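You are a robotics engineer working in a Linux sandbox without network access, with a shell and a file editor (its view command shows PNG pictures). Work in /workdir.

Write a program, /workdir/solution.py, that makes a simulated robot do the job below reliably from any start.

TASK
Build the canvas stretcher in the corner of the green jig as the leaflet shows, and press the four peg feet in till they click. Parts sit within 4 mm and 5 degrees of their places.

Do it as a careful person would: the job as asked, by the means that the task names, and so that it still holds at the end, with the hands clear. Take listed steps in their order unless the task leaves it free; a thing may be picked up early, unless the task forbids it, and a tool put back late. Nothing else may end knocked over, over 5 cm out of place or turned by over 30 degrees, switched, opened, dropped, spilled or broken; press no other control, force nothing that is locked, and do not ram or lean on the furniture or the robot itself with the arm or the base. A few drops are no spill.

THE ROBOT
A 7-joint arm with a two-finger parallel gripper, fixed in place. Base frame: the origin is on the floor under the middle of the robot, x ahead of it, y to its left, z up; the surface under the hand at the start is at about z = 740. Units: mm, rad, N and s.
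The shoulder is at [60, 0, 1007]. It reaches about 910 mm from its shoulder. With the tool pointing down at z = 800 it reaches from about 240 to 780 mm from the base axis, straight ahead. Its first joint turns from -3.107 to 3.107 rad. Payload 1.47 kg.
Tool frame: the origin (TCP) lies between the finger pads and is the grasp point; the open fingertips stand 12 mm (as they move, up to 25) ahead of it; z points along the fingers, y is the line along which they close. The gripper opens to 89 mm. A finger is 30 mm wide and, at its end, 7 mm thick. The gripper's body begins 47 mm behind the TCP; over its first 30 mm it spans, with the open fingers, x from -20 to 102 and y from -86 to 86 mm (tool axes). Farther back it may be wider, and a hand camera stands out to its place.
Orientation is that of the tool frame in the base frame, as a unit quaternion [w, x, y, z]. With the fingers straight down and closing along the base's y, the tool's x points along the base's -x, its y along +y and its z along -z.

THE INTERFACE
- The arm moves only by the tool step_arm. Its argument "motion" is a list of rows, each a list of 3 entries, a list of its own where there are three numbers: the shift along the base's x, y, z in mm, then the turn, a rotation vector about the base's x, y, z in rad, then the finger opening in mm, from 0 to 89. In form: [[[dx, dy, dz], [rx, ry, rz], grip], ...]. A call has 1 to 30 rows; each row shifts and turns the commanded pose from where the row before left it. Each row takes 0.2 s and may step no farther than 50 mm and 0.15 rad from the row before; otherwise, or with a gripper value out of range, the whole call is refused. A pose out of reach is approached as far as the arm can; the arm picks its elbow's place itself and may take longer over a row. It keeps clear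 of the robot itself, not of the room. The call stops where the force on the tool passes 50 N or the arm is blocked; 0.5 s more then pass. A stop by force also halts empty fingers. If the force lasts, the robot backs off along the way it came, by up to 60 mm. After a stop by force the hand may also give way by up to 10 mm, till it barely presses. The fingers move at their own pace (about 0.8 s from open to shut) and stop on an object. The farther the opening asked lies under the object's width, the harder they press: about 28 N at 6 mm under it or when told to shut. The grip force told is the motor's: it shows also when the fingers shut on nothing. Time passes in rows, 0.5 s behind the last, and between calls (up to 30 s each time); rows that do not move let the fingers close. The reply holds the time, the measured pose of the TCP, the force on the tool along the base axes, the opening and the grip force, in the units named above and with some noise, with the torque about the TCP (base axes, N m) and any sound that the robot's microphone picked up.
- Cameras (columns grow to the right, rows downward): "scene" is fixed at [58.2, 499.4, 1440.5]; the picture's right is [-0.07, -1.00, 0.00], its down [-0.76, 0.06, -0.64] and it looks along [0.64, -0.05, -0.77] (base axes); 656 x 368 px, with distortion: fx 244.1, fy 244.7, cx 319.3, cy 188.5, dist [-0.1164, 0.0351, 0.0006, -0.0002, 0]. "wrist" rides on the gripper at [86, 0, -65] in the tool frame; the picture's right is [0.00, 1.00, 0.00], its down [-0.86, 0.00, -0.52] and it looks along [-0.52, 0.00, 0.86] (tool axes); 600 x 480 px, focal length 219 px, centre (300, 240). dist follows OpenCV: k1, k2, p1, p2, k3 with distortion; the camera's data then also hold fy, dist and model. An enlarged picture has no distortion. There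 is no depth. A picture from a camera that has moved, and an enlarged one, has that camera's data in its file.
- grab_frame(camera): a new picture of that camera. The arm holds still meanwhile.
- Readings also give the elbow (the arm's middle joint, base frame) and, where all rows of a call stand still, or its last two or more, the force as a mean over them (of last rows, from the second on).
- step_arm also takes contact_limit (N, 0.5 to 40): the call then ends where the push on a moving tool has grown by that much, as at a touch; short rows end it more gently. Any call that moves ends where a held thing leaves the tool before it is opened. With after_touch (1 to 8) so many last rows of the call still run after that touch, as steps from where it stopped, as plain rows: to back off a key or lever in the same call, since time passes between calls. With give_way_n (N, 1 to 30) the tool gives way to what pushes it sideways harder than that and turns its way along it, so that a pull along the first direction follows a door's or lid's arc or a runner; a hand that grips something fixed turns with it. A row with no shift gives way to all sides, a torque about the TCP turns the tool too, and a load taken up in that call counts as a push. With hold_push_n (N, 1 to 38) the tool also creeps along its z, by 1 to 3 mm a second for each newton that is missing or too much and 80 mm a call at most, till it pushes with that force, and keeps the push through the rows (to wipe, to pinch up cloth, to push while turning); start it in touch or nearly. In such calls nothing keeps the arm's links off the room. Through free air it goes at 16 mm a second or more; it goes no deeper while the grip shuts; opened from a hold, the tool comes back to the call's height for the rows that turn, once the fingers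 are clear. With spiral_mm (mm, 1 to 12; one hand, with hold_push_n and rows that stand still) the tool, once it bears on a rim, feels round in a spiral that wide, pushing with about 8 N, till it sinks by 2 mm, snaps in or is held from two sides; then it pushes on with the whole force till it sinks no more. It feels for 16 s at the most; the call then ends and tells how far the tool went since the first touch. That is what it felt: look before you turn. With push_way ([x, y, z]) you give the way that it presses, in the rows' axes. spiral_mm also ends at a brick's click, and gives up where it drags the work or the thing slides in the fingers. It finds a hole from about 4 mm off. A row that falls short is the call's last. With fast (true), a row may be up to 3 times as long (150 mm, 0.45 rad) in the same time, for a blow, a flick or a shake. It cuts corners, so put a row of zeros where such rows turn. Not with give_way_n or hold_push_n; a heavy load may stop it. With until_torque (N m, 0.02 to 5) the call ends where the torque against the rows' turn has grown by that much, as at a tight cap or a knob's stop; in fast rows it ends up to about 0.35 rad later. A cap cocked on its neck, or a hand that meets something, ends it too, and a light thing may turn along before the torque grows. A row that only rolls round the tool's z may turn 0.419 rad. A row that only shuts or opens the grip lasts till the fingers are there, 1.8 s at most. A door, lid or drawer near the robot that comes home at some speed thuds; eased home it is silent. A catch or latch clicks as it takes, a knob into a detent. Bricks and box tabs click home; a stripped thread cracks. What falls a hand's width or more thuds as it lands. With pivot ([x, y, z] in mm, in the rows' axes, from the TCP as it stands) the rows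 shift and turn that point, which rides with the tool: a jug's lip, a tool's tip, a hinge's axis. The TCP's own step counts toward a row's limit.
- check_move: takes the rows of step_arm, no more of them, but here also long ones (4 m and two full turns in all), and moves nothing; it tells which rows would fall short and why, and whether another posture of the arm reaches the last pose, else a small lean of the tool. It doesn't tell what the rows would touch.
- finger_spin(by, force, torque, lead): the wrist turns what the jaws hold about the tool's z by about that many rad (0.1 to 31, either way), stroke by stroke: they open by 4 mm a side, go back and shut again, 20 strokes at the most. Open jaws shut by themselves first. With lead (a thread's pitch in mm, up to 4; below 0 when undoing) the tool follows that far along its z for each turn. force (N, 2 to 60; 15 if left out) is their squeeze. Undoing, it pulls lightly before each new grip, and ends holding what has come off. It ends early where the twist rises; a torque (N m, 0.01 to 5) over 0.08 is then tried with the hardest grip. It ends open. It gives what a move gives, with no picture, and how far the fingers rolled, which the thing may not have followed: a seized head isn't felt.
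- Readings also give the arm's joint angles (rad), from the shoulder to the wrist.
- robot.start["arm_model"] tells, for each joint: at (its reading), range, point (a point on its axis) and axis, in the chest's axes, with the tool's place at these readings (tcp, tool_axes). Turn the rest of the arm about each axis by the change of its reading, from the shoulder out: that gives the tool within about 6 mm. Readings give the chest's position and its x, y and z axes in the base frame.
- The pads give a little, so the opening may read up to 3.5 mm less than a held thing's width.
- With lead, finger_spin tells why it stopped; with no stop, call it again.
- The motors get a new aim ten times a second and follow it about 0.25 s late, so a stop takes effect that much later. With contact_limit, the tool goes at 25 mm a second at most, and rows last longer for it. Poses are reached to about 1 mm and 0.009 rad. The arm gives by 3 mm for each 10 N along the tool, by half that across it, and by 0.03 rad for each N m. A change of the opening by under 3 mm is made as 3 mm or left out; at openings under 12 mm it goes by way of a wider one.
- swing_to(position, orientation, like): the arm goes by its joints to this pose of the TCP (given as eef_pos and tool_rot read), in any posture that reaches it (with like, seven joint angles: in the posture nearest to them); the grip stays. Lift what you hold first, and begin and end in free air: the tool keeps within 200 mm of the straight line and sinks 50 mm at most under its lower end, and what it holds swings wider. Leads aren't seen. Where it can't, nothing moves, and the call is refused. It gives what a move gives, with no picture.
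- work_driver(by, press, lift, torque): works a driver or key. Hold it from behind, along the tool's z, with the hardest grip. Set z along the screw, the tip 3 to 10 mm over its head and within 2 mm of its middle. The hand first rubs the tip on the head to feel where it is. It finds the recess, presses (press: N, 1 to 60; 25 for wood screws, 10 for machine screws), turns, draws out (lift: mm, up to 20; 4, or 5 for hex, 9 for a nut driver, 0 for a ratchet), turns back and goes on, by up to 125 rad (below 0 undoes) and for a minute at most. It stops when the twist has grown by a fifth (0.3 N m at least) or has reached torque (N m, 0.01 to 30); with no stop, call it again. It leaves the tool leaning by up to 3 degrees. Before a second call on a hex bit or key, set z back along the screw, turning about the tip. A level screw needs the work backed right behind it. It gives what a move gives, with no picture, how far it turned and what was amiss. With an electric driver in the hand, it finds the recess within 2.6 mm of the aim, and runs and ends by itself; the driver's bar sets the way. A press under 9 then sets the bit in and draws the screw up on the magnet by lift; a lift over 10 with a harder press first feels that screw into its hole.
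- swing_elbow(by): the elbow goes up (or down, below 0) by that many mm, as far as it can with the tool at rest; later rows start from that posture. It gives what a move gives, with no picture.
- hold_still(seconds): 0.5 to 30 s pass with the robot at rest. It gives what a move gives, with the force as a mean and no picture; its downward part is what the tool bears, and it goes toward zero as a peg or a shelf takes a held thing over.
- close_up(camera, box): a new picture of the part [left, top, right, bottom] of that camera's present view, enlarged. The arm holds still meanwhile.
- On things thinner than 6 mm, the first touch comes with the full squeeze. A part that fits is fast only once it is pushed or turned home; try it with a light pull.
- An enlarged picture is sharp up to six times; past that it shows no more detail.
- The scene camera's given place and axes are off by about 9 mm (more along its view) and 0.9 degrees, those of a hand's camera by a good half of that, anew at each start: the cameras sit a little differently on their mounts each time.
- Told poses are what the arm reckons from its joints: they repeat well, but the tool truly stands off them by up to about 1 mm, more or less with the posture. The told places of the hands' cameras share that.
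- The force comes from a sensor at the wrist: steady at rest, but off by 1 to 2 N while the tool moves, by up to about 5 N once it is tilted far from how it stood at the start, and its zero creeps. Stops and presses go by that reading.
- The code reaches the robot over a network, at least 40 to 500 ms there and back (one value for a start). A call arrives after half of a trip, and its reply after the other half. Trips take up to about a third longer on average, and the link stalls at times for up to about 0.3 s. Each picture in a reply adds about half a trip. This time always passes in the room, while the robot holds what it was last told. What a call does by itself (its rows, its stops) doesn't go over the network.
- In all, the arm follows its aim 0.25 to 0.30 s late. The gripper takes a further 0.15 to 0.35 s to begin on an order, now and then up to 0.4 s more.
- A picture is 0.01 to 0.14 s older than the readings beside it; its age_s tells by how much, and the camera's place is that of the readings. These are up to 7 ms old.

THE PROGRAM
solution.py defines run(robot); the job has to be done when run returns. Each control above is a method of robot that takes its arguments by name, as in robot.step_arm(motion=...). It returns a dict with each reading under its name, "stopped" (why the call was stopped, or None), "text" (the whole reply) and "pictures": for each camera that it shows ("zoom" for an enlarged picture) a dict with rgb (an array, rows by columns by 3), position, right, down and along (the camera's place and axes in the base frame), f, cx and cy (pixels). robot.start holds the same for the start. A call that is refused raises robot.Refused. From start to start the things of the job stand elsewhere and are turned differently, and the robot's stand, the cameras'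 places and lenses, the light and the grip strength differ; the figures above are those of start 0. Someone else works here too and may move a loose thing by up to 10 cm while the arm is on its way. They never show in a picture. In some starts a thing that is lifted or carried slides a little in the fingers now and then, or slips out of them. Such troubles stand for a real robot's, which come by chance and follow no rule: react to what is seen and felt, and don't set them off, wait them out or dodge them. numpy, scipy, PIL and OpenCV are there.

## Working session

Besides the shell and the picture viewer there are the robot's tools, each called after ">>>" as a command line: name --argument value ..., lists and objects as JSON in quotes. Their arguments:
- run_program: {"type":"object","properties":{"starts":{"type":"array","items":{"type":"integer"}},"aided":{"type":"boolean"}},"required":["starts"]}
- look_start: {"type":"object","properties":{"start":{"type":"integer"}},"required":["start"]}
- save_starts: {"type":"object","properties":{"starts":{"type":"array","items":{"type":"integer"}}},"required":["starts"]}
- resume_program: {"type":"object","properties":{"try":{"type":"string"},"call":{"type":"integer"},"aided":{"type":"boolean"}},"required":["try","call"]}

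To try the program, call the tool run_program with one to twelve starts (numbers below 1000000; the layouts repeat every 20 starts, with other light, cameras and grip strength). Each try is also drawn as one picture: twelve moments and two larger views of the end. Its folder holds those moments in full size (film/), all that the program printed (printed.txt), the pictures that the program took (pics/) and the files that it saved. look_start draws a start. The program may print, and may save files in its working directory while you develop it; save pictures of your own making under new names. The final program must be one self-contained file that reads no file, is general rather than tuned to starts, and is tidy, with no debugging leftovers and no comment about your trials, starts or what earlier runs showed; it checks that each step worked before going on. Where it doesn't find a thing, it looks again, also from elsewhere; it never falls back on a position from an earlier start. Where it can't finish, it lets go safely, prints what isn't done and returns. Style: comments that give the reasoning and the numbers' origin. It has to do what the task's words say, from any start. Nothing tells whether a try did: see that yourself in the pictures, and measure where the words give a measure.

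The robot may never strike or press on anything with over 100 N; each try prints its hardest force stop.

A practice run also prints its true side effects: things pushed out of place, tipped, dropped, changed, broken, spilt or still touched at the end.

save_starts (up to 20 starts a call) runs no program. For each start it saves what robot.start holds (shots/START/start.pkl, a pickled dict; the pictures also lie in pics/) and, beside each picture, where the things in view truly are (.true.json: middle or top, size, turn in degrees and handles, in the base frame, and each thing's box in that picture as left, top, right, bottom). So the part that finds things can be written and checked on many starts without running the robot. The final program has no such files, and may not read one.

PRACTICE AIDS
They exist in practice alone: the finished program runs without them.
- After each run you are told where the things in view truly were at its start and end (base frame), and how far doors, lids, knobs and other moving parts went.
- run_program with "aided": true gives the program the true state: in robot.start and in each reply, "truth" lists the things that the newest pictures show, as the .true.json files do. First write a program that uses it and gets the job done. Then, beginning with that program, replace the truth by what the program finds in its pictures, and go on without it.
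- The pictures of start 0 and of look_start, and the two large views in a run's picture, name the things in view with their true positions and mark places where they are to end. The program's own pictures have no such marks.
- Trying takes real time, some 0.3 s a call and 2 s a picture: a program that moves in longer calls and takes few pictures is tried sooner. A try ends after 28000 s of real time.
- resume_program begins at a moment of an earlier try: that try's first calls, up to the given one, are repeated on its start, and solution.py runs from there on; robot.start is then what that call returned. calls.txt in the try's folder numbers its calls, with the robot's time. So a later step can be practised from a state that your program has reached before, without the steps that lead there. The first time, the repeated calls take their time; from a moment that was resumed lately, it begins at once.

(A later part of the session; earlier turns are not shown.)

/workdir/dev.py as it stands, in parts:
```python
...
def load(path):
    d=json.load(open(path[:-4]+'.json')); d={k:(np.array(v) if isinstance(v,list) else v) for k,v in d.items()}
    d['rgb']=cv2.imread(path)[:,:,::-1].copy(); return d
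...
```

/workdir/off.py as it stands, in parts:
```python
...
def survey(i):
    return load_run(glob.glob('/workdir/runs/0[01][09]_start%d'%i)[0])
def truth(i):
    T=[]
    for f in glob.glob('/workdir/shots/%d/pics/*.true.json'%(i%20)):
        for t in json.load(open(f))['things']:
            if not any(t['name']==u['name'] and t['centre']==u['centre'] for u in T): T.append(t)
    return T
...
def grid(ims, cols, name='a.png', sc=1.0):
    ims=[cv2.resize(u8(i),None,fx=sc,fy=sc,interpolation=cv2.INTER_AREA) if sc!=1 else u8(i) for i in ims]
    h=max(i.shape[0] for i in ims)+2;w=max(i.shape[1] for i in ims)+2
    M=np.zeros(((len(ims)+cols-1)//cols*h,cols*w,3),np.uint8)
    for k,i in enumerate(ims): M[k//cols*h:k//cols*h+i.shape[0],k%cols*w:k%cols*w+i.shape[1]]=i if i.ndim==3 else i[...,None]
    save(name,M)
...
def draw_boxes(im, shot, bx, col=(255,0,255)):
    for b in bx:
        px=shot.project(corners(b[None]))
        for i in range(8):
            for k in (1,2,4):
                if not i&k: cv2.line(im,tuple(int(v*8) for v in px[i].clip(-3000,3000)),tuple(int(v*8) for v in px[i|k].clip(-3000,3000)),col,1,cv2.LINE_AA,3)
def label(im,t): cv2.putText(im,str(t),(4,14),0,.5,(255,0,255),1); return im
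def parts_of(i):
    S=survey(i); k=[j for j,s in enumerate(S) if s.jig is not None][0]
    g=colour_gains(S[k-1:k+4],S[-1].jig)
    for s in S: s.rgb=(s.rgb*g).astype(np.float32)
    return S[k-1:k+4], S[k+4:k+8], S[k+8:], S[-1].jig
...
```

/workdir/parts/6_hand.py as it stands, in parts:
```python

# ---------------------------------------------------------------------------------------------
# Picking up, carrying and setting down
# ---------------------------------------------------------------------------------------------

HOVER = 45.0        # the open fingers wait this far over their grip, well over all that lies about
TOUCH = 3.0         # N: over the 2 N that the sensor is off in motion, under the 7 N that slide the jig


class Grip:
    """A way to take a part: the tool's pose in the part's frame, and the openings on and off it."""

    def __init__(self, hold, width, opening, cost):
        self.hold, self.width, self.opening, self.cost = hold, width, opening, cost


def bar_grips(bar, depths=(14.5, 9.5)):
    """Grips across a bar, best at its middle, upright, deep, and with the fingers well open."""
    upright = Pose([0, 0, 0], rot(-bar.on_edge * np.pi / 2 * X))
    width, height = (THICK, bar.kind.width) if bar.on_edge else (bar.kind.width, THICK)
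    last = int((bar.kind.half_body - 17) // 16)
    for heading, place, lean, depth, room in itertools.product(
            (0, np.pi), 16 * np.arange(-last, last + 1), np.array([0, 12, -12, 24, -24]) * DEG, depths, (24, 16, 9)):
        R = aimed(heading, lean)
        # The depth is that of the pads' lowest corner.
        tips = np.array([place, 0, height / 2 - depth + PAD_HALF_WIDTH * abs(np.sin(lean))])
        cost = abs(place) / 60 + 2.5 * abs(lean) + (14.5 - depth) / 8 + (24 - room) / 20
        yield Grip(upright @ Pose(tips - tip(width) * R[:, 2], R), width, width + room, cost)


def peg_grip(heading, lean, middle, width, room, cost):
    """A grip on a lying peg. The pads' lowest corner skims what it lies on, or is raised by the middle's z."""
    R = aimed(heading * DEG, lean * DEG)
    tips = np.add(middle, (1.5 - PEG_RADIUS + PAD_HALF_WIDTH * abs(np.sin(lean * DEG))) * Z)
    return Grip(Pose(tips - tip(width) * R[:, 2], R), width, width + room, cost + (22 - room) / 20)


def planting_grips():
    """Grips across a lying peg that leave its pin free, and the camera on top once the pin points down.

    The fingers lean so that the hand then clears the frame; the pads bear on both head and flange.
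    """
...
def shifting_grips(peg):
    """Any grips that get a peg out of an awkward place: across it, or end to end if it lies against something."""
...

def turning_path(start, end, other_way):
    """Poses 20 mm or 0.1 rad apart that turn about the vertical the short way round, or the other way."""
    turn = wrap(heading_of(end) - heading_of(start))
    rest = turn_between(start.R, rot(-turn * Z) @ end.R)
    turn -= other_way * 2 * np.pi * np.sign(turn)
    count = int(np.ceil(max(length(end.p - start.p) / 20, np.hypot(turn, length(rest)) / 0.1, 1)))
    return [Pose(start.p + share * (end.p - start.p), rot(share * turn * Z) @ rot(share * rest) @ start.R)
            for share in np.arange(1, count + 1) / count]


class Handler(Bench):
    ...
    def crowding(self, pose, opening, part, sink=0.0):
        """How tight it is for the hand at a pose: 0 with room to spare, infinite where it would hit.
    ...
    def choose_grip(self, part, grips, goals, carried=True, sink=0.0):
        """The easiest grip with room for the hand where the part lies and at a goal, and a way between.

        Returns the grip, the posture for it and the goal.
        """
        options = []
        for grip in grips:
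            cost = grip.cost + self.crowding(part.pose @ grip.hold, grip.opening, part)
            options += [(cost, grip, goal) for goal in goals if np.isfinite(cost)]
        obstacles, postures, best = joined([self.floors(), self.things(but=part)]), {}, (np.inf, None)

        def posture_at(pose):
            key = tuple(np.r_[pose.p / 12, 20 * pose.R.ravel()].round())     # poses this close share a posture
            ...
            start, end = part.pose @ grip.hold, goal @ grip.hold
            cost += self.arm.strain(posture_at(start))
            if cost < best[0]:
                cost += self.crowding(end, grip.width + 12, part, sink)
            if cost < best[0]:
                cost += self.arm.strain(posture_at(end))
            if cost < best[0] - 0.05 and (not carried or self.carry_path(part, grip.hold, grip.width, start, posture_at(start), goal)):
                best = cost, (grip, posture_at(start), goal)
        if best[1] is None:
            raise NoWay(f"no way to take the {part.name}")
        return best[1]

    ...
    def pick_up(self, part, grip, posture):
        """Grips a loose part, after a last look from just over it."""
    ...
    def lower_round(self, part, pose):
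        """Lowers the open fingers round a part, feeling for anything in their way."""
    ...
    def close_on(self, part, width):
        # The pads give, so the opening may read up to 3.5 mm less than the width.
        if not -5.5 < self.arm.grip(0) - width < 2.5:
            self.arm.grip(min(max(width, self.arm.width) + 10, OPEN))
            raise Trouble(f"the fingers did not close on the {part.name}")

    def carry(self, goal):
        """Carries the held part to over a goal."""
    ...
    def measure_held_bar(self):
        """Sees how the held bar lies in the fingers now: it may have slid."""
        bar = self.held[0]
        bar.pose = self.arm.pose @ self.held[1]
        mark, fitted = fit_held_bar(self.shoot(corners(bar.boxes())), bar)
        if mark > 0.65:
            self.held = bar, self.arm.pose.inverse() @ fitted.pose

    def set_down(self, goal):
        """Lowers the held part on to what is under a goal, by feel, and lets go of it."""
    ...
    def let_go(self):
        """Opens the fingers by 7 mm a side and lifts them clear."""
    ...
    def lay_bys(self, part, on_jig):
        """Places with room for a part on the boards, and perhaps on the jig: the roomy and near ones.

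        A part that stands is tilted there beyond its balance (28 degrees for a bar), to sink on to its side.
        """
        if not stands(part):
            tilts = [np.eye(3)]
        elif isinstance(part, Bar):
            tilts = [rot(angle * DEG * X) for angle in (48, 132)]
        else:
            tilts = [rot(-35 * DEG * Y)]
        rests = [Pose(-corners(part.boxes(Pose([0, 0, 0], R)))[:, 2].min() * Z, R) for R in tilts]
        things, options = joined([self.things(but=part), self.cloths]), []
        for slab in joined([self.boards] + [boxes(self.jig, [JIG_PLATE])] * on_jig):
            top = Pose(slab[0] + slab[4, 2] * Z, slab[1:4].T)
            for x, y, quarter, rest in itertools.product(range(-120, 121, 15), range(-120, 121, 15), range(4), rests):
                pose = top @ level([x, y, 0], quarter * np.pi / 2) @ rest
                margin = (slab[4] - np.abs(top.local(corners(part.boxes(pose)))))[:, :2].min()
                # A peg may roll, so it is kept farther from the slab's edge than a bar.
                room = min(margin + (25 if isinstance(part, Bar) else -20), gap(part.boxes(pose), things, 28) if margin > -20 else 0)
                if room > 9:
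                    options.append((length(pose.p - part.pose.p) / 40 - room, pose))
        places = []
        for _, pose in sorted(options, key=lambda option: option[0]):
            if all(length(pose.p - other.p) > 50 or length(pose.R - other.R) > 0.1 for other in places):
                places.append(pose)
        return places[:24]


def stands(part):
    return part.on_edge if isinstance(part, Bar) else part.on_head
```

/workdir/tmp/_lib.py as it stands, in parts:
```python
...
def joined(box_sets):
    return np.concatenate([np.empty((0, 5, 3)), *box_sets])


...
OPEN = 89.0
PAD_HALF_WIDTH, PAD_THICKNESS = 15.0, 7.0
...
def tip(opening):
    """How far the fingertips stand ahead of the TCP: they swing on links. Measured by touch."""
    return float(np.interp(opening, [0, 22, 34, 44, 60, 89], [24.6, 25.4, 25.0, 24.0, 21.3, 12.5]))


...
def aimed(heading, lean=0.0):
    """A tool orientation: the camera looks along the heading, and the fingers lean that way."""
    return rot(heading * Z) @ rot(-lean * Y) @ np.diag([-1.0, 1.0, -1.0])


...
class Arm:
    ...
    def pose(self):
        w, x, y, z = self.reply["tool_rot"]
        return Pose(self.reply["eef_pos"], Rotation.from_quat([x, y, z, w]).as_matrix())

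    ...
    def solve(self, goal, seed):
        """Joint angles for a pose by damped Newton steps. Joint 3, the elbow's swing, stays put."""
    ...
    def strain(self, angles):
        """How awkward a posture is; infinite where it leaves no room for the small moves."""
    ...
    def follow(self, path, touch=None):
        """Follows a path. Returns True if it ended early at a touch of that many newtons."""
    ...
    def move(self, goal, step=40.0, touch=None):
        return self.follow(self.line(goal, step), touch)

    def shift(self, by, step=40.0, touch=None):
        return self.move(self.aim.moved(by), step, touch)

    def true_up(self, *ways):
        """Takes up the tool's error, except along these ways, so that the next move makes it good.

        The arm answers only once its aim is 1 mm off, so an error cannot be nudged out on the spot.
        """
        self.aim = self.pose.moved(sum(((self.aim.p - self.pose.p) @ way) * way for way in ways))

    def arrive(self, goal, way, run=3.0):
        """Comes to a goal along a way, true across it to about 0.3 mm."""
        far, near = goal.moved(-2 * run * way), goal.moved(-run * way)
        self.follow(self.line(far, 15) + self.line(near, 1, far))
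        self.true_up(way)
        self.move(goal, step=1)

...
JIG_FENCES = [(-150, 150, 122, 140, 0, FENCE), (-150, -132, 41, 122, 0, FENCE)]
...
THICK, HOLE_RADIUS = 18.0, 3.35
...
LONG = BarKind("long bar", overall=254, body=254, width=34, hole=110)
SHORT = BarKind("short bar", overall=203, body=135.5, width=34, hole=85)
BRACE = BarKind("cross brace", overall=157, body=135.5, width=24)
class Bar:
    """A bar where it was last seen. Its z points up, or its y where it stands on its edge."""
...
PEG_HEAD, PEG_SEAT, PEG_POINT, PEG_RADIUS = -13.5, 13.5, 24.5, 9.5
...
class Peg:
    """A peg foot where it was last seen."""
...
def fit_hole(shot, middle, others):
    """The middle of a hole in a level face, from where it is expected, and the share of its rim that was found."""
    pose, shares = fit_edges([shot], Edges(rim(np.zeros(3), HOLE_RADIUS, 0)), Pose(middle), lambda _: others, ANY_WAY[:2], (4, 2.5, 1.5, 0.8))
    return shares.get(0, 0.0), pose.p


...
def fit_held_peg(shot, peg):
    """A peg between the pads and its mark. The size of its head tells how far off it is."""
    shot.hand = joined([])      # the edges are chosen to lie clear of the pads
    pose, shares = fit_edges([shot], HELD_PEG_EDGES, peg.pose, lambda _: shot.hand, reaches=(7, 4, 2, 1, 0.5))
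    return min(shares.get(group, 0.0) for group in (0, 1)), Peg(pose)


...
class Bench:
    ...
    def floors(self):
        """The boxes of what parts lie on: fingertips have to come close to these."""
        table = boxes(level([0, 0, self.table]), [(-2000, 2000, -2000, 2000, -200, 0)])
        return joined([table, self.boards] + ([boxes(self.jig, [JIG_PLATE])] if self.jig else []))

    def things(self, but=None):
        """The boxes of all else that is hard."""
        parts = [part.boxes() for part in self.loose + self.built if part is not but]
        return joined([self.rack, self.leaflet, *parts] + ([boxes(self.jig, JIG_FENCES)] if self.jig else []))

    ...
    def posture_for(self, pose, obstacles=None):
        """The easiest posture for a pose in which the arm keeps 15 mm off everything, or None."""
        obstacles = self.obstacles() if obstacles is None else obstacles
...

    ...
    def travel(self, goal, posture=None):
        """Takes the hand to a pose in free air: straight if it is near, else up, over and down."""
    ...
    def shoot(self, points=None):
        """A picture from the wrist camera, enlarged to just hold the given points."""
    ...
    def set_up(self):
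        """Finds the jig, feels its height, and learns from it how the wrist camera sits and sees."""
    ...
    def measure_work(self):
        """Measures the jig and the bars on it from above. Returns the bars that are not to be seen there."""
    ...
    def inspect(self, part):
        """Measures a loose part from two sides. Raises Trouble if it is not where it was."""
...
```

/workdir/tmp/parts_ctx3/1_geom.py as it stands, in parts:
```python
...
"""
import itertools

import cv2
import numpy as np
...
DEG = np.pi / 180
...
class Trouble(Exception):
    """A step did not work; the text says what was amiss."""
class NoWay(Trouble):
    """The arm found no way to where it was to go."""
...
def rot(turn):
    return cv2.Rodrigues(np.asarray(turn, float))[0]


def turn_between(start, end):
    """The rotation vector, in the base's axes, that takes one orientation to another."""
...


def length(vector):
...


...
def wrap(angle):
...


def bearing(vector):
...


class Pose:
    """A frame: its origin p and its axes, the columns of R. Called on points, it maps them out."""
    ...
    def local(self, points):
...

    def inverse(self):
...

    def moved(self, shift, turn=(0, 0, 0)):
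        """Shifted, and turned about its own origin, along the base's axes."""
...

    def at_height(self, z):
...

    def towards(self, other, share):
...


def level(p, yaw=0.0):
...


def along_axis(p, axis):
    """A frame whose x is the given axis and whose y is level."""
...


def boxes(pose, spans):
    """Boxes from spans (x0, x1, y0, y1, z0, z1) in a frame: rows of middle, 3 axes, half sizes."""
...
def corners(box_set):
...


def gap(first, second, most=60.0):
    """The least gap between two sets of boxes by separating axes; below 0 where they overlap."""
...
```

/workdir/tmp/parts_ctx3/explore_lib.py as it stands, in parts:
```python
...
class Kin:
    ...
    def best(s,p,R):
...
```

```bash
cd /workdir && python3 - <<'EOF'
def sub(path, old, new):
    s=open(path).read(); assert s.count(old)==1, (path, old, s.count(old)); open(path,'w').write(s.replace(old,new))
sub('parts/6_hand.py','''        Returns the grip, the posture for it and the goal.
''','''        Returns the grip, the posture for it and the goal, or None.
''')
sub('parts/6_hand.py','''        if best[1] is None:
            raise NoWay(f"no way to take the {part.name}")
''','')
sub('parts/6_hand.py','''        return places[:24]

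''','''        return places[:24]

    def put_aside(self, part, places):
        """Lays a loose part down in one of these places. Returns False if there is no way to."""
        plan = self.choose_grip(part, bar_grips(part) if isinstance(part, Bar) else shifting_grips(part), places)
        if plan:
            grip, posture, place = plan
            self.pick_up(part, grip, posture)
            self.carry(place)
            self.set_down(place)
        return bool(plan)

    def free_hand(self):
        """After a mishap: lets go of what the fingers hold, without dropping it, and lifts them clear."""
        arm = self.arm
        arm.follow([arm.aim])       # gives fingers that have lost their part the time to shut
        if self.held and arm.width > 8:
            self._lay_held_down()
        self.held = None
        if arm.opening == 0 and arm.width > 8:
            arm.grip(min(arm.width + 10, OPEN))
        if arm.aim.p[2] < self.table + 100:
            arm.shift(HOVER * Z, step=15)
        arm.grip(OPEN)

    def _lay_held_down(self):
        arm, (part, inside_hand) = self.arm, self.held
        part.pose, hold = arm.pose @ inside_hand, inside_hand.inverse()
        for place in self.lay_bys(part, on_jig=True):
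            if np.isfinite(self.crowding(place @ hold, arm.width + 12, part)):
                with suppress(NoWay):
                    self.carry(place)
                    return self.set_down(place)
        # With no way to a free place, it is lowered on to whatever is under it.
        arm.shift(-(arm.aim.p[2] - self.table) * Z, step=3, touch=TOUCH)
        return self.let_go()

''')
sub('parts/1_geom.py','import itertools\n','import itertools\nfrom contextlib import suppress\n')
open('parts/7_job.py','w').write('''

# ---------------------------------------------------------------------------------------------
# The job
# ---------------------------------------------------------------------------------------------

# The first long bar's place on the jig, 1 mm off the short fence so that nothing rubs on that.
# Its y points out of its mortise, and its x to the left.
CORNER = level([JIG_FENCES[1][1] + LONG.half + 1.0, JIG_FENCES[0][2] - LONG.width / 2, THICK / 2], np.pi)
HALF_DEPTH = LONG.width / 2 + SHORT.half_body       # from a long bar's middle line to the frame's
PEG_HEIGHT = PEG_SEAT - PEG_HEAD                    # of a peg that is home, over the frame
HARDEST_PRESS = 45.0        # N: the most that a push fit takes, and under the 50 N at which the arm stops


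class Member:
    """One of the frame's bars. Its place is in the first bar's frame.

    Its berth is where it is set down, from its place along the jig's axes: 10 mm short of its joints.
    """

    def __init__(self, name, kind, place, berth):
        self.name, self.kind, self.place, self.berth = name, kind, place, np.array([*berth, 0])
        self.begin(None)

    def begin(self, bar):
        self.bar, self.home, self.slides = bar, False, 0
        self.grips = []                 # the grip that it was last slid with
        self.bias = Pose([0, 0, 0])     # where the arm feels the bar, from where the camera sees it


class Foot:
    """One of the frame's corners, at one end of a long bar, and the peg in it."""

    def __init__(self, name, member, end):
        self.name, self.member, self.end = name, member, end
        self.peg, self.home, self.presses = None, False, 0

    @property
    def hole(self):
        return self.member.bar.pose([self.end * LONG.hole, 0, THICK / 2])


class Job(Handler):
    """The leaflet's steps."""

    def __init__(self, robot):
        super().__init__(robot)
        self.members = [Member("first long bar", LONG, Pose([0, 0, 0]), (5, -22)),
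                        Member("left short bar", SHORT, level([LONG.hole, HALF_DEPTH, 0], np.pi / 2), (5, -44)),
                        Member("right short bar", SHORT, level([-LONG.hole, HALF_DEPTH, 0], np.pi / 2), (0, -44)),
                        Member("cross brace", BRACE, level([0, HALF_DEPTH, 0], np.pi / 2), (0, -22)),
                        Member("second long bar", LONG, level([0, 2 * HALF_DEPTH, 0], np.pi), (0, -44))]
        # The far pegs go in first, so that the hand need not reach over the near ones.
        first, second = self.members[0], self.members[-1]
        self.feet = [Foot("far left peg", first, 1), Foot("far right peg", first, -1),
                     Foot("near left peg", second, -1), Foot("near right peg", second, 1)]
        self.ready = False

    def work(self, mishaps=20):
        """Does the job. After a mishap it frees the hand, looks at everything anew and goes on."""
        for left in range(mishaps, -1, -1):
            try:
                self.free_hand()
                if not self.ready:
                    self.set_up()
                    self.ready = True
                self.survey()
                self.check_frame()
                for _ in range(60):     # the job takes some 25 steps
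                    if not self.next_step():
                        break
                return
            except Trouble as trouble:
                if not left:
                    raise
                print(f"Looking again: {trouble}.")

    def undone(self):
        return [step.name for step in self.members + self.feet if not step.home]

    def next_step(self):
        """Does the first thing that is not yet as the leaflet shows. Returns False if nothing is left to do."""
        member = next((member for member in self.members if not member.home), None)
        foot = next((foot for foot in self.feet if not foot.home and foot.presses < 3), None)
        if member:
            if self.clear_jig(but=None if member.bar else member.kind.name):
                return True
            self.slide(member) if member.bar else self.bring(member)
        elif foot:
            self.press(foot) if foot.peg else self.plant(foot)
        return bool(member or foot)

    def clear_jig(self, but):
        """Takes a part that has strayed on to the jig back to a board. Returns True if it has moved one."""
        for part in self.loose:
            if part.name != but and gap(part.boxes(), boxes(self.jig, [(-132, 140, -130, 122, 0, 60)])) < 0:
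                self.inspect(part)
                if self.put_aside(part, self.lay_bys(part, on_jig=False)):
                    return True
        return False

    def fetch(self, name, grips_for, goals, sink=0.0):
        """Carries a loose part to over one of the goals, and returns that goal.

        A part that lies awkwardly is only laid down better, and None is returned.
        """
        def plan_for(part):
            return not stands(part) and self.choose_grip(part, grips_for(part), goals, sink=sink)

        def serves(part, place):
            before, part.pose = part.pose, place
            plan, part.pose = plan_for(part), before
            return plan

        parts = sorted((part for part in self.loose if part.name == name), key=lambda part: length(part.pose.p - self.jig.p))
        for part in parts:
            self.inspect(part)
            plan = plan_for(part)
            if plan:
                grip, posture, goal = plan
                self.pick_up(part, grip, posture)
                self.carry(goal)
                return goal
            places = [place for place in self.lay_bys(part, on_jig=True) if stands(part) or serves(part, place)]
            if self.put_aside(part, places):
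                return None
        raise Trouble(f"there is no way to take a {name}" if parts else f"no {name} is to be seen")

    # ----- the frame

    def place_of(self, member):
        first = self.members[0]
        return self.jig @ CORNER if member is first else first.bar.pose @ member.place

    def check_frame(self):
        """Measures the work, and marks which bars are home."""
        lost = self.measure_work()
        if lost:
            # A bar that is gone has to be fetched anew. A closed frame cannot have lost one.
            for member in self.members[self.built.index(lost[0]):] * (not any(foot.peg for foot in self.feet)):
                if member.bar:
                    self.built.remove(member.bar)
                    member.begin(None)
            raise Trouble(f"the {lost[0].name} is not to be seen on the jig")
        for member in (member for member in self.members if member.bar):
            ends = np.outer((-1, 1), X) * (member.kind.hole or member.kind.half)
            right, far, _ = ((member.bar.pose(ends) - self.place_of(member)(ends)) @ self.jig.R).T
            # The second long bar shuts the joints of the bars between, and hides their ends.
            shut_in = member.kind is not LONG and self.members[-1].bar
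            miss = max(np.abs(right).max(), 0 if shut_in else -far.min())
            # A peg's point finds its way through holes 2 mm apart. What is home is not moved for a trifle.
            member.home = miss < (1.6 if member.home else 0.9) + 0.2 * max(member.slides - 4, 0)

    def bring(self, member):
        """Fetches a bar and sets it down in its berth."""
        berth, about = self.place_of(member).moved(self.jig.R @ member.berth), level([0, 0, 0], np.pi)
        goal = self.fetch(member.kind.name, bar_grips, [berth] if member.kind is LONG else [berth, berth @ about])
        if goal:
            bar = self.held[0]
            self.measure_held_bar()
            self.set_down(goal)
            bar.pose = level([*bar.pose.p[:2], berth.p[2]], bearing(bar.pose.x if goal is berth else -bar.pose.x))
            self.loose.remove(bar)
            self.built.append(bar)
            member.begin(bar)
            self.check_frame()

    def slide(self, member):
        """Takes a bar on the jig by its upper part, lines it up with its place and slides it home."""
        arm, bar, place, inward = self.arm, member.bar, self.place_of(member), self.jig.y
        if member.slides > 11:
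            raise Trouble(f"the {member.name} will not go home")
        grips = [grip for grip in bar_grips(bar, depths=(7.5,)) if grip.opening == grip.width + 24]
        plan = self.choose_grip(bar, grips + member.grips, [place], carried=False)
        member.slides += 1
        if not plan:
            raise NoWay(f"there is no room to take hold of the {member.name}")
        grip, posture, _ = plan
        member.grips = [Grip(grip.hold, grip.width, grip.opening, cost=-1)]     # the bias holds for this grip
        # A bar with tenons is first only set straight, clear of the fence, to learn the bias.
        rehearsal = member.kind is not LONG and member.slides == 1
        if rehearsal:
            place = place.moved(2 * self.jig.x + ((bar.pose.p - place.p) @ inward) * inward)
        start, end = (pose @ member.bias @ grip.hold for pose in (bar.pose, place))
        lined_up = end.moved(((start.p - end.p) @ inward) * inward)
        # Shutting the fingers draws the bar to their middle, by up to 6 mm, more finely than the arm could nudge it.
        taken = lined_up.moved(((start.p - lined_up.p) @ bar.pose.x) * bar.pose.x)
        taken = start.towards(taken, 6 / max(length(taken.p - start.p) + 40 * length(turn_between(start.R, taken.R)), 6))
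        arm.grip(grip.opening)
        self.travel(taken.moved(HOVER * Z), arm.solve(taken.moved(HOVER * Z), posture))
        self.lower_round(bar, taken.moved(-5 * inward))
        arm.arrive(taken, inward, 2.5)
        self.close_on(bar, grip.width)
        # The bar just skims the plate: the arm's error of half a millimetre downward would feel like a touch.
        height = arm.pose.p[2] + 0.6
        self._slide_held(lined_up.at_height(height), end.at_height(height), push=not rehearsal)
        felt = arm.pose @ grip.hold.inverse()
        bar.pose = level([*felt.p[:2], place.p[2]], bearing(felt.x)) @ member.bias.inverse()
        arm.grip(grip.opening)
        arm.shift(HOVER * Z, step=15)
        self.check_frame()
        turn = wrap(bearing(felt.x) - bearing(bar.pose.x))
        member.bias = level([0, np.clip(bar.pose.local(felt.p)[1], -3, 3), 0], np.clip(turn, -0.02, 0.02))

    def _slide_held(self, lined_up, end, push):
        """Slides along the jig till the end is reached or, with a push, felt. A touch on the way ends it."""
        arm, inward = self.arm, self.jig.y
        way = (end.p - lined_up.p) @ inward
        off = length((lined_up.p - arm.aim.p)[:2]) + 100 * length(turn_between(arm.aim.R, lined_up.R))
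        if off > 0.8 and arm.move(lined_up, step=1.5, touch=TOUCH):
            return
        if way > 12:
            if arm.move(lined_up.moved(3 * inward), step=1, touch=TOUCH):
                return
            arm.true_up(inward, Z)
            if arm.move(lined_up.moved(7 * inward), step=1, touch=TOUCH):
                return
        if way > 5 and arm.move(end.moved(-3.5 * inward), step=1.8, touch=TOUCH):
            return
        if push:
            arm.move(end.moved(2.5 * inward), step=0.4, touch=TOUCH)

    # ----- the pegs

    def plant(self, foot):
        """Fetches a peg and stands it in a corner's hole."""
        pin_down = [self.jig.R @ rot(angle * DEG * Z) @ rot(np.pi / 2 * Y) for angle in range(0, 360, 30)]
        goals = [Pose(foot.hole + (PEG_POINT + 1) * Z, R) for R in pin_down]
        if not self.fetch(Peg.name, lambda _: planting_grips(), goals, sink=9.0):
            return
        arm, peg = self.arm, self.held[0]
        # The pin's point finds the hole from 2 mm off; after a miss a ring of that radius is tried.
        for aside in [0 * X] + [2.2 * rot(angle * DEG * Z) @ X for angle in (0, 180, 60, 240, 120, 300)]:
            at_rim = self._aim_peg(foot.hole).moved(aside)
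            arm.arrive(at_rim.moved(4 * Z), -Z)
            # The pads meet the frame when the pin is 8 mm in; let go, the peg sinks on by itself.
            arm.move(at_rim.moved(-9 * Z), step=0.7, touch=TOUCH - 0.5)
            if at_rim.p[2] - arm.pose.p[2] > 3.5:
                self.let_go()
                self.loose.remove(peg)
                self.built.append(peg)
                foot.peg = peg
                return
        raise Trouble(f"the {foot.name} does not find its hole")

    def _aim_peg(self, hole):
        """The tool's pose that puts the held peg upright with its point on a hole, from a picture of both."""
        arm, peg = self.arm, self.held[0]
        for _ in range(3):
            # From this height the hole shows between the fingers, under the peg.
            arm.shift((hole[2] + 62 - (arm.aim @ self.held[1]).p[2]) * Z, step=15)
            peg.pose = arm.pose @ self.held[1]
            shot = self.shoot(np.vstack([corners(peg.boxes()), hole + 12 * np.array([X, -X, Y, -Y])]))
            mark, fitted = fit_held_peg(shot, peg)
            if mark < 0.6:
                raise Trouble("the peg has shifted in the fingers")
            inside_hand = arm.pose.inverse() @ fitted.pose
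            self.held = peg, inside_hand
            share, seen = fit_hole(shot, hole, fitted.boxes())
            R = rot(np.cross(fitted.pose.x, -Z)) @ arm.pose.R
            at_rim = Pose((seen if share > 0.6 else hole) - R @ inside_hand([PEG_POINT, 0, 0]), R)
            over = at_rim.moved((62 - PEG_POINT) * Z)
            if share > 0.6 and length(over.p - arm.pose.p) < 6 and length(turn_between(arm.pose.R, R)) < 5 * DEG:
                return at_rim
            arm.move(over, step=15)
        raise Trouble("the hole is not to be seen under the peg")

    def press(self, foot):
        """Presses a peg home with the shut fingertips, a few newtons at a time, till it clicks."""
        arm, hole = self.arm, foot.hole
        arm.grip(0)
        overs = [Pose(hole + (PEG_HEIGHT + 25 + tip(0)) * Z, aimed(heading * DEG)) for heading in range(0, 360, 30)]
        over = min(overs, key=lambda pose: arm.strain(self.posture_for(pose)) + self.crowding(pose.moved(-25 * Z), 0, foot.peg)
                   + 0.1 * length(turn_between(arm.aim.R, pose.R)))
        self.travel(over)
        if not arm.shift(-30 * Z, step=1, touch=TOUCH - 0.5):
            self.built.remove(foot.peg)
            foot.peg = None
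            raise Trouble(f"the {foot.name} does not stand in its hole")
        foot.presses += 1
        unloaded = arm.force
        for _ in range(45):
            push = arm.force - unloaded
            if foot.home or push[2] > HARDEST_PRESS or arm.pose.p[2] < over.p[2] - 30:
                break
            # The arm bends outward under the load; giving way to the side keeps the push straight.
            arm.shift(np.r_[np.clip(0.25 * push[:2], -1.5, 1.5), -2.0 if push[2] < HARDEST_PRESS - 9 else -1.0])
            foot.home = any(sound in str(arm.reply.get("heard")) for sound in ("snap", "click"))
        arm.move(over, step=15)
        arm.grip(OPEN)
        foot.peg.pose = along_axis(hole + PEG_SEAT * Z, -Z)
        self.check_frame()


def run(robot):
    job = Job(robot)
    try:
        job.work()
    except Trouble as trouble:
        print(f"Giving up: {trouble}.")
        with suppress(Trouble):
            job.free_hand()
    print("Not done: " + ", ".join(job.undone()) + "." if job.undone() else "The stretcher is built and its four pegs have clicked in.")
''')
EOF
cat > tmp/bench.py <<'EOF'
from off import *
import time
B=pickle.load(open('/workdir/tmp/benches.pkl','rb'))
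class Fake:
    class Refused(Exception): pass
    def __init__(s,i): s.start=pickle.load(open('/workdir/shots/%d/start.pkl'%i,'rb'))
def bench(i, frame=True):
    d=B[i]; b=Job(Fake(i)); b.jig=Pose(*d['jig']); b.table=b.jig.p[2]-20
    b.boards,b.rack,b.cloths,b.leaflet=d['boards'],d['rack'],d['cloths'],d['leaflet']
    b.loose=[Peg(Pose(*p)) for p in d['pegs']]
    for p in b.loose:   # true heights
        tr=min((t for t in truth(i) if t['name']=='peg foot'),key=lambda t:length(np.array(t['centre'])-p.pose([5.5,0,0])))
        if length(np.array(tr['centre'])-p.pose([5.5,0,0]))<10: p.pose=p.pose.moved(np.array(tr['centre'])+[0,0,0.4+b.table-740]-p.pose([5.5,0,0]))
    if frame:
        for m in b.members:
            m.begin(Bar(m.kind,b.place_of(m))); m.home=True; b.built.append(m.bar)
    else:
        K={k.name:k for k in (LONG,SHORT,BRACE)}
        b.loose+=[Bar(K[n],level(np.array(c)+[0,0,b.table-740],y*DEG)) for n,c,y,t in d['bars']]
    return b
def goals_of(b,foot):
    return [Pose(foot.hole + (PEG_POINT + 1) * Z, b.jig.R @ rot(a * DEG * Z) @ rot(np.pi / 2 * Y)) for a in range(0, 360, 30)]
EOF
cat > tmp/s1.py <<'EOF'
from bench import *
for i in [int(a) for a in sys.argv[1:]]:
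    b=bench(i); out=[]
    for foot in b.feet:
        peg=min(b.loose,key=lambda p:length(p.pose.p-b.jig.p)); t=time.time()
        plan=b.choose_grip(peg,planting_grips(),goals_of(b,foot),sink=9.0); t1=time.time()-t
        if plan: out.append('D%d/%d %.0fs'%(round(np.degrees(np.arcsin(plan[0].hold.z[0]))),plan[0].opening,t1))
        else:
            t=time.time(); L=b.lay_bys(peg,True); t2=time.time()-t; before=peg.pose; ok=[]
            t=time.time()
            for p in L:
                peg.pose=p
                if b.choose_grip(peg,planting_grips(),goals_of(b,foot),sink=9.0): ok.append(p)
            peg.pose=before; t3=time.time()-t; t=time.time()
            plan=b.choose_grip(peg,shifting_grips(peg),ok)
            out.append('R %d/%d %s (%.0f %.0f %.0f %.0fs)'%(len(ok),len(L),'NONE' if not plan else 'w%d c%.1f'%(plan[0].width,plan[0].cost),t1,t2,t3,time.time()-t))
        b.loose.remove(peg); peg.pose=along_axis(foot.hole+PEG_SEAT*Z,-Z); b.built.append(peg)
    print(i,' | '.join(out),flush=True)
EOF
export OMP_NUM_THREADS=1 OPENBLAS_NUM_THREADS=1; (timeout 550 ./py tmp/s1.py 0 1 2 3 4 5 6 7 8 9 > tmp/o1.txt 2>&1 &) ; sleep 2; timeout 550 ./py tmp/s1.py 10 11 12 13 14 15 16 17 18 19 > tmp/o2.txt 2>&1; sleep 5; cat tmp/o1.txt tmp/o2.txt
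```

```text
0 D22/41 1s | R 24/24 w19 c1.0 (1 1 40 1s) | R 24/24 w38 c3.3 (0 1 22 0s) | R 24/24 w19 c0.5 (0 1 21 1s)
1 D22/41 0s | R 21/24 NONE (0 1 13 2s) | R 21/24 w19 c0.5 (1 0 20 1s) | D22/41 1s
2 D22/41 0s | R 23/24 w38 c1.3 (1 1 24 3s) | D26/41 1s | D22/33 1s
3 D22/33 1s | D22/41 0s | D22/41 1s | D22/41 1s
4 D22/41 0s | R 24/24 w38 c2.8 (0 1 9 0s) | D31/41 1s | D22/41 1s
5 D22/41 0s | R 24/24 w19 c0.5 (0 1 17 0s) | R 24/24 w38 c1.9 (0 1 28 0s) | D22/41 1s
6 R 24/24 w38 c1.3 (1 0 25 3s) | R 24/24 NONE (0 0 44 3s) | D22/27 2s | D22/41 1s
7 D22/41 0s | R 24/24 w19 c0.0 (1 1 9 0s) | D22/41 1s | D22/41 1s
8 R 23/24 w19 c0.5 (1 1 32 2s) | D26/41 3s | D22/33 2s | R 23/24 w19 c1.0 (1 1 43 2s)
10 D22/41 0s | R 20/24 w38 c4.0 (1 1 37 8s) | R 21/24 w38 c2.7 (0 0 20 2s) | R 22/24 w19 c0.0 (1 1 27 0s)
11 D22/27 0s | R 22/24 w38 c1.4 (0 1 26 0s) | D22/41 3s | D22/41 3s
12 R 24/24 w38 c1.3 (0 1 22 0s) | R 24/24 NONE (0 1 10 3s) | D22/41 1s | R 24/24 w19 c0.5 (0 1 22 0s)
13 D22/27 0s | R 23/24 w38 c1.3 (1 1 22 2s) | D22/41 0s | D22/41 1s
14 D22/41 0s | D22/41 0s | D22/41 1s | D18/41 1s
15 D22/41 0s | R 19/24 w38 c1.3 (0 0 28 4s) | R 22/24 w19 c3.1 (0 1 27 1s) | D22/41 2s
16 D31/41 12s | R 24/24 w19 c1.5 (0 1 14 4s) | R 23/24 w38 c2.2 (0 1 20 2s) | D22/41 1s
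17 D22/41 0s | D22/41 0s | R 24/24 w38 c2.7 (0 1 80 0s) | D22/41 2s
18 R 23/24 w19 c0.0 (1 1 32 1s) | D22/33 1s | D22/27 1s | D18/41 4s
19 D22/41 0s | R 24/24 w38 c3.3 (0 1 18 0s) | D22/41 1s | D22/41 1s
```

```bash
cd /workdir && cat > tmp/s2.py <<'EOF'
from bench import *
ims=[]
for i,k in ((1,1),(6,1),(12,1),(10,1)):
    b=bench(i); peg=sorted(b.loose,key=lambda p:length(p.pose.p-b.jig.p))[k]
    C,S,L,jig=parts_of(i)
    s=S[1]; im=u8(s.rgb).copy(); px=s.project(peg.pose.p); 
    K=6; lo=(px-[50,40]).astype(int).clip(0,[500,400]); im=cv2.resize(im[lo[1]:lo[1]+80,lo[0]:lo[0]+100],None,fx=K,fy=K,interpolation=cv2.INTER_CUBIC)
    class V:
        def project(self,p): return (s.project(p)-lo+.5)*K-.5
    draw_boxes(im,V(),joined([b.rack,b.boards,peg.boxes()])); ims.append(label(im,i))
    print(i,b.jig.local(peg.pose.p).round(1),(peg.pose.x@b.jig.R).round(2),'gap rack',round(gap(peg.boxes(),b.rack),1),'rack',b.jig.local(b.rack[0,0]).round(),b.rack[0,4].round(1),round(wrap(bearing(b.rack[0,1])-bearing(b.jig.x))/DEG), 'reach',round(length(peg.pose.p[:2]-[60,0])))
    G=shifting_grips(peg); ok=[g for g in G if np.isfinite(b.crowding(peg.pose@g.hold,g.opening,peg))]
    print('  free grips',len(ok),'reachable',sum(b.posture_for(peg.pose@g.hold) is not None for g in ok))
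grid(ims,2)
EOF
./py tmp/s2.py; cat tmp/o1.txt | tail -1
```

```text
1 [333.3 123.2  -7.6] [-0.57 -0.74  0.36] gap rack 5.0 rack [356.   2. -10.] [110.   13.    9.5] 90 reach 677
  free grips 39 reachable 0
6 [389.   45.4  -7.3] [-0.65 -0.69  0.32] gap rack 1.2 rack [355.   1. -10.] [111.   14.    9.5] 90 reach 679
  free grips 43 reachable 0
12 [390.2  71.3  -7.3] [-0.71 -0.63  0.32] gap rack 1.1 rack [356.   1. -10.] [111.   13.    9.5] 90 reach 659
  free grips 54 reachable 0
10 [351.3 152.4 -10.7] [-0.93  0.37  0.02] gap rack 26.5 rack [356.   1. -10.] [111.   15.    9.5] 90 reach 795
  free grips 170 reachable 6
8 R 23/24 w19 c0.5 (1 1 32 2s) | D26/41 3s | D22/33 2s | R 23/24 w19 c1.0 (1 1 43 2s)
```

View /workdir/tmp/a.png

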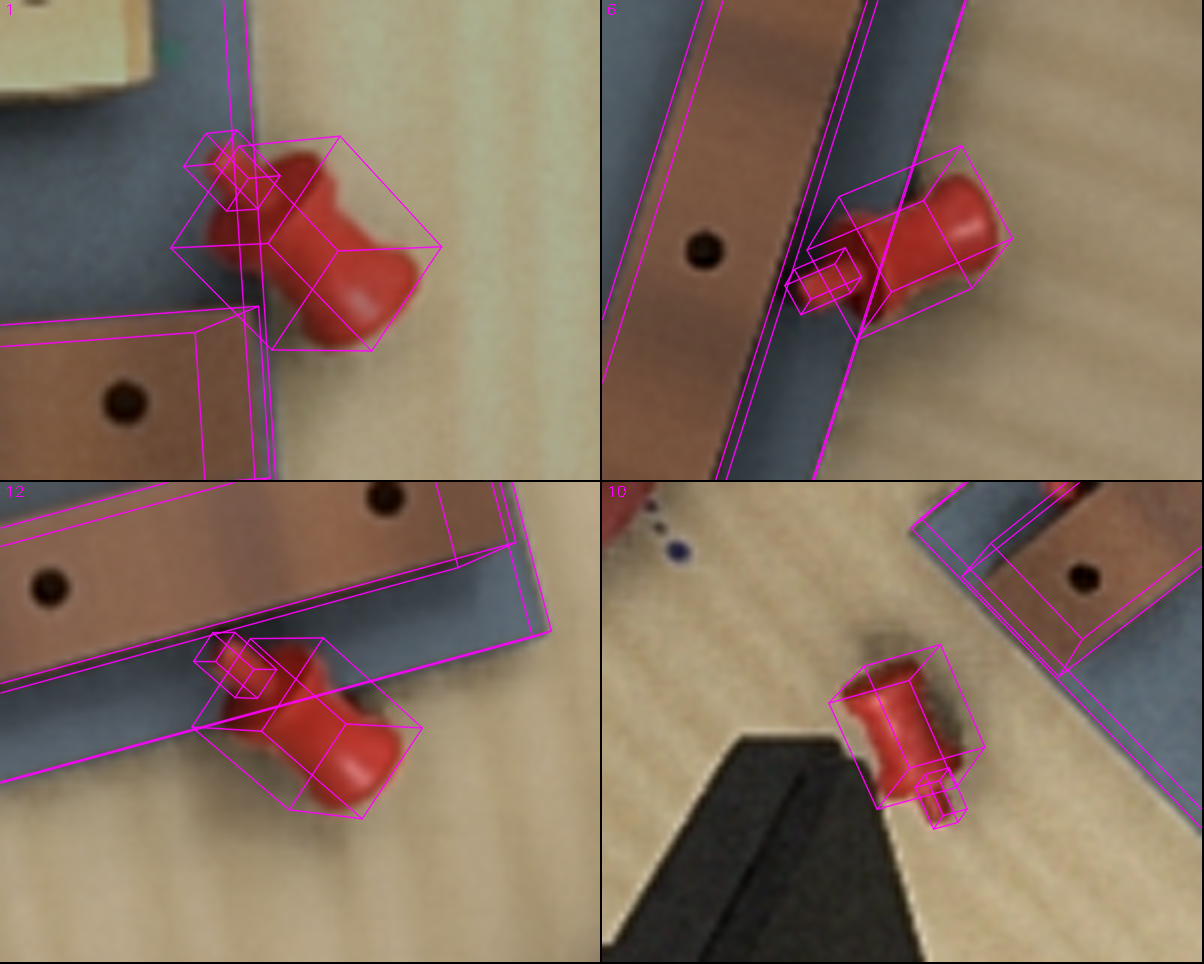

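```bash
cd /workdir && python3 - <<'EOF'
def sub(path, old, new):
    s=open(path).read(); assert s.count(old)==1, (path, old, s.count(old)); open(path,'w').write(s.replace(old,new))
s=open('parts/6_hand.py').read()
a=s.index('def peg_grip('); b=s.index('def turning_path')
s=s[:a]+'''def peg_grip(heading, lean, spot, on_pad, width, room, cost):
    """A grip on a lying peg that puts a spot of its axis on the pads: so far off their middle, and from their tips."""
    R = aimed(heading * DEG, lean * DEG)
    return Grip(Pose(spot * X - R @ [on_pad[0], 0, tip(width) - on_pad[1]], R), width, width + room, cost + (22 - room) / 20)


def planting_grips():
    """Grips across a lying peg that leave its pin free, and the camera on top once the pin points down.

    The fingers lean so that the hand then clears the frame. The pads' lowest corner skims the table,
    and so they bear on both the head and the flange.
    """
    grips = []
    for (rank, lean), room in itertools.product(enumerate((22, 26, 18, 31)), (22, 14, 8)):
        sunk = PEG_RADIUS - 1.5 - PAD_HALF_WIDTH * np.sin(lean * DEG)
        grips.append(peg_grip(0, lean, 3, sunk * np.array([np.sin(lean * DEG), np.cos(lean * DEG)]) * [-1, 1], 2 * PEG_RADIUS, room, rank / 4))
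    return grips


def shifting_grips(peg):
    """Any grips that get a peg out of an awkward place: across its middle, its head or its flange, or end to end."""
    across, lengthways = 2 * PEG_RADIUS, PEG_POINT - PEG_HEAD
    if peg.on_head:
        return [Grip(Pose([tip(across) - 4, 0, 0], rot(angle * DEG * X) @ rot(-np.pi / 2 * Y)), across, across + 22, 0)
                for angle in range(0, 360, 45)]
    grips = []
    for lean, aside, depth, room, about in itertools.product(
            (0, 15, -15, 30, -30, 45, -45, -60), (0, 9, -9), (7.5, 5.5, 3.5), (22, 14, 8), (0, 180)):
        ways = [(about, -11, across, 0.6), (about, 11, across, 0.6), (about + 90, (PEG_HEAD + PEG_POINT) / 2, lengthways, 0.9)]
        cost = abs(lean) / 30 + abs(aside) / 20 + (7.5 - depth) / 4
        grips += [peg_grip(heading, lean, spot, (aside, depth), width, room, cost + more)
                  for heading, spot, width, more in ways + [(about, 0, across, 0)] * (aside == 0)]
    return grips


'''+s[b:]
open('parts/6_hand.py','w').write(s)
sub('parts/6_hand.py','''    def put_aside(self, part, places):
        """Lays a loose part down in one of these places. Returns False if there is no way to."""
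        plan = self.choose_grip(part, bar_grips(part) if isinstance(part, Bar) else shifting_grips(part), places)
        if plan:
            grip, posture, place = plan
            self.pick_up(part, grip, posture)
            self.carry(place)
            self.set_down(place)
        return bool(plan)
''','''    def put_aside(self, part, on_jig, serves=None):
        """Lays a loose part down in a free place that serves. Returns False if there is no way to."""
        grips, places = list(bar_grips(part)) if isinstance(part, Bar) else shifting_grips(part), self.lay_bys(part, on_jig)
        while plan := self.choose_grip(part, grips, places):
            grip, posture, place = plan
            if serves is None or serves(place):
                self.pick_up(part, grip, posture)
                self.carry(place)
                self.set_down(place)
                return True
            places.remove(place)
        return False
''')
sub('parts/7_job.py','self.put_aside(part, self.lay_bys(part, on_jig=False))','self.put_aside(part, on_jig=False)')
sub('parts/7_job.py','''            places = [place for place in self.lay_bys(part, on_jig=True) if stands(part) or serves(part, place)]
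            if self.put_aside(part, places):
''','''            if self.put_aside(part, on_jig=True, serves=None if stands(part) else partial(serves, part)):
''')
sub('parts/1_geom.py','from contextlib import suppress\n','from contextlib import suppress\nfrom functools import partial\n')
EOF
cat > tmp/s1.py <<'EOF'
from bench import *
for i in [int(a) for a in sys.argv[1:]]:
    b=bench(i); out=[]
    def pick_up(part,grip,posture):
        h=grip.hold; c=h([0,0,tip(grip.width)])
        b.info='w%d/%d lean%d tips(%.0f,%.0f,%.0f) c%.1f'%(grip.width,grip.opening,round(np.degrees(np.arccos(-(part.pose@h).z[2]))),*c,grip.cost); b.part=part
    b.pick_up=pick_up; b.carry=lambda g:None; b.inspect=lambda p:None
    def set_down(g): b.part.pose=g; b.info+=' ->%s'%b.jig.local(g.p)[:2].round().astype(int)
    b.set_down=set_down
    for foot in b.feet:
        t=time.time()
        try:
            while not b.fetch(Peg.name,lambda _:planting_grips(),goals_of(b,foot),9.0): out.append('R '+b.info+' %.0fs'%(time.time()-t))
        except Trouble as e: out.append('FAIL'); break
        out.append('D'); peg=b.part
        b.loose.remove(peg); peg.pose=along_axis(foot.hole+PEG_SEAT*Z,-Z); b.built.append(peg)
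    print(i,' | '.join(out),flush=True)
EOF
./py -c "
from off import *
for g in planting_grips()[:4:3]: print(g.hold.inverse().p.round(2), g.hold([0,0,tip(19)]).round(2))"
export OMP_NUM_THREADS=1 OPENBLAS_NUM_THREADS=1; (timeout 550 ./py tmp/s1.py 0 1 2 3 4 5 6 7 8 9 > tmp/o1.txt 2>&1 &) ; sleep 2; timeout 550 ./py tmp/s1.py 10 11 12 13 14 15 16 17 18 19 > tmp/o2.txt 2>&1; sleep 15; cat tmp/o1.txt tmp/o2.txt
```

```text
[ 1.89  0.   21.96] [ 3.    0.   -2.38]
[ 2.07  0.   22.7 ] [ 3.    0.   -1.42]
0 D | R w38/60 lean15 tips(6,-11,-5) c1.9 ->[-226   72] 13s | D | R w19/41 lean8 tips(0,0,-6) c0.5 ->[290 -59] 3s | D | FAIL
1 D | R w19/41 lean14 tips(10,0,-3) c2.1 ->[291  60] 5s | D | D | FAIL
2 D | R w38/60 lean15 tips(6,-11,-5) c1.9 ->[289  61] 9s | D | D | D
3 D | D | D | D
4 D | R w38/60 lean9 tips(6,9,-6) c1.9 ->[290   0] 2s | D | D | D
5 D | R w19/41 lean6 tips(0,0,-6) c0.5 ->[259  60] 2s | D | R w38/60 lean5 tips(6,0,-8) c0.9 ->[289  60] 2s | D | D
6 R w38/60 lean15 tips(6,-11,-5) c1.9 ->[290  61] 8s | D | D | D | FAIL
7 D | R w19/41 lean2 tips(0,0,-8) c0.0 ->[290  61] 2s | D | D | D
8 R w19/41 lean11 tips(-1,0,-3) c1.5 ->[290  61] 5s | D | D | D | R w19/41 lean14 tips(10,0,-3) c2.1 ->[290  61] 6s | D
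9 R w19/41 lean0 tips(11,0,-8) c0.6 ->[260 -60] 2s | D | R w19/41 lean16 tips(10,0,-3) c2.1 ->[290  60] 3s | D | D | FAIL
10 D | R w38/60 lean30 tips(5,-12,-2) c2.4 ->[290  46] 15s | D | R w38/60 lean23 tips(6,-10,-1) c2.9 ->[290  46] 12s | D | R w19/41 lean1 tips(0,0,-8) c0.0 ->[290 -14] 3s | D
11 D | R w38/60 lean3 tips(5,-9,-8) c1.4 ->[290  30] 2s | D | D | D
12 R w38/60 lean2 tips(6,9,-8) c1.4 ->[290 -59] 2s | D | D | R w19/41 lean7 tips(0,0,-6) c0.5 ->[305 -14] 5s | D | FAIL
13 D | R w38/60 lean16 tips(6,11,-5) c1.9 ->[275  61] 6s | D | D | D
14 D | D | D | D
15 D | R w38/60 lean15 tips(6,-11,-5) c1.9 ->[289  61] 18s | D | R w19/27 lean3 tips(22,0,-5) c2.2 ->[289  46] 3s | D | D
16 D | R w19/41 lean3 tips(11,0,-4) c1.6 ->[290 -60] 1s | D | R w38/60 lean20 tips(6,0,-4) c1.9 ->[290  60] 3s | D | D
17 D | D | D | FAIL
18 R w19/41 lean3 tips(0,0,-8) c0.0 ->[274  61] 3s | D | D | D | D
19 D | D | D | FAIL
```

```bash
cd /workdir && cat > tmp/s3.py <<'EOF'
from bench import *
for i in [int(a) for a in sys.argv[1:]]:
    b=bench(i)
    for peg in b.loose:
        if b.choose_grip(peg,planting_grips(),goals_of(b,b.feet[3]),sink=9.0): continue
        G=shifting_grips(peg); ok=[g for g in G if np.isfinite(b.crowding(peg.pose@g.hold,g.opening,peg))]
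        obstacles=joined([b.floors(),b.things(but=peg)])
        r=[g for g in ok[::3] if b.posture_for(peg.pose@g.hold,obstacles) is not None]
        L=b.lay_bys(peg,True)
        e=[g for g in r if any(np.isfinite(b.crowding(p@g.hold,g.width+12,peg)) for p in L[:8])]
        plan=b.choose_grip(peg,G,L)
        print(i,b.jig.local(peg.pose.p).round(1),(peg.pose.x@b.jig.R).round(2),'rack %.1f'%gap(peg.boxes(),b.rack),'reach',round(length(peg.pose.p[:2]-[60,0])),'free',len(ok),'reach/3',len(r),'end ok',len(e),'plan',plan and round(plan[0].cost,1),flush=True)
EOF
export OMP_NUM_THREADS=1 OPENBLAS_NUM_THREADS=1; (timeout 500 ./py tmp/s3.py 0 1 6 > tmp/o1.txt 2>&1 &) ; sleep 2; timeout 500 ./py tmp/s3.py 9 12 17 19 > tmp/o2.txt 2>&1; sleep 10; cat tmp/o1.txt tmp/o2.txt
```

```text
0 [339.8 162.1 -10.8] [-1.   -0.05  0.03] rack 42.6 reach 754 free 430 reach/3 37 end ok 31 plan 1.9
0 [379.8 -44.   -4.9] [ 0.14 -0.99  0.05] rack -2.5 reach 601 free 0 reach/3 0 end ok 0 plan None
0 [ 366.3 -161.7  -11.4] [-0.72 -0.68  0.14] rack 34.7 reach 505 free 320 reach/3 103 end ok 85 plan 0.5
1 [333.3 123.2  -7.6] [-0.57 -0.74  0.36] rack 5.0 reach 677 free 10 reach/3 0 end ok 0 plan None
9 [368.9 161.3 -10.5] [ 0.96  0.27 -0.01] rack 38.5 reach 619 free 30 reach/3 4 end ok 3 plan 2.1
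9 [ 265.7 -140.7  -10.6] [-0.52 -0.86 -0.  ] rack 60.0 reach 326 free 178 reach/3 58 end ok 56 plan 0.6
9 [296.3 159.  -10.5] [-0.76  0.65 -0.02] rack 52.2 reach 578 free 0 reach/3 0 end ok 0 plan None
12 [390.2  71.3  -7.3] [-0.71 -0.63  0.32] rack 1.1 reach 659 free 18 reach/3 0 end ok 0 plan None
12 [ 307.5 -140.4  -10.8] [-0.94 -0.34  0.04] rack 29.9 reach 443 free 169 reach/3 57 end ok 56 plan 1.4
12 [421.1 -15.2 -11.3] [0.89 0.44 0.12] rack 34.8 reach 612 free 332 reach/3 99 end ok 84 plan 0.5
17 [390.3   7.4  -7. ] [ 0.55  0.79 -0.29] rack 4.6 reach 520 free 0 reach/3 0 end ok 0 plan None
19 [333.4  52.5  -3.9] [ 0.01  0.99 -0.13] rack -2.1 reach 581 free 0 reach/3 0 end ok 0 plan None
```

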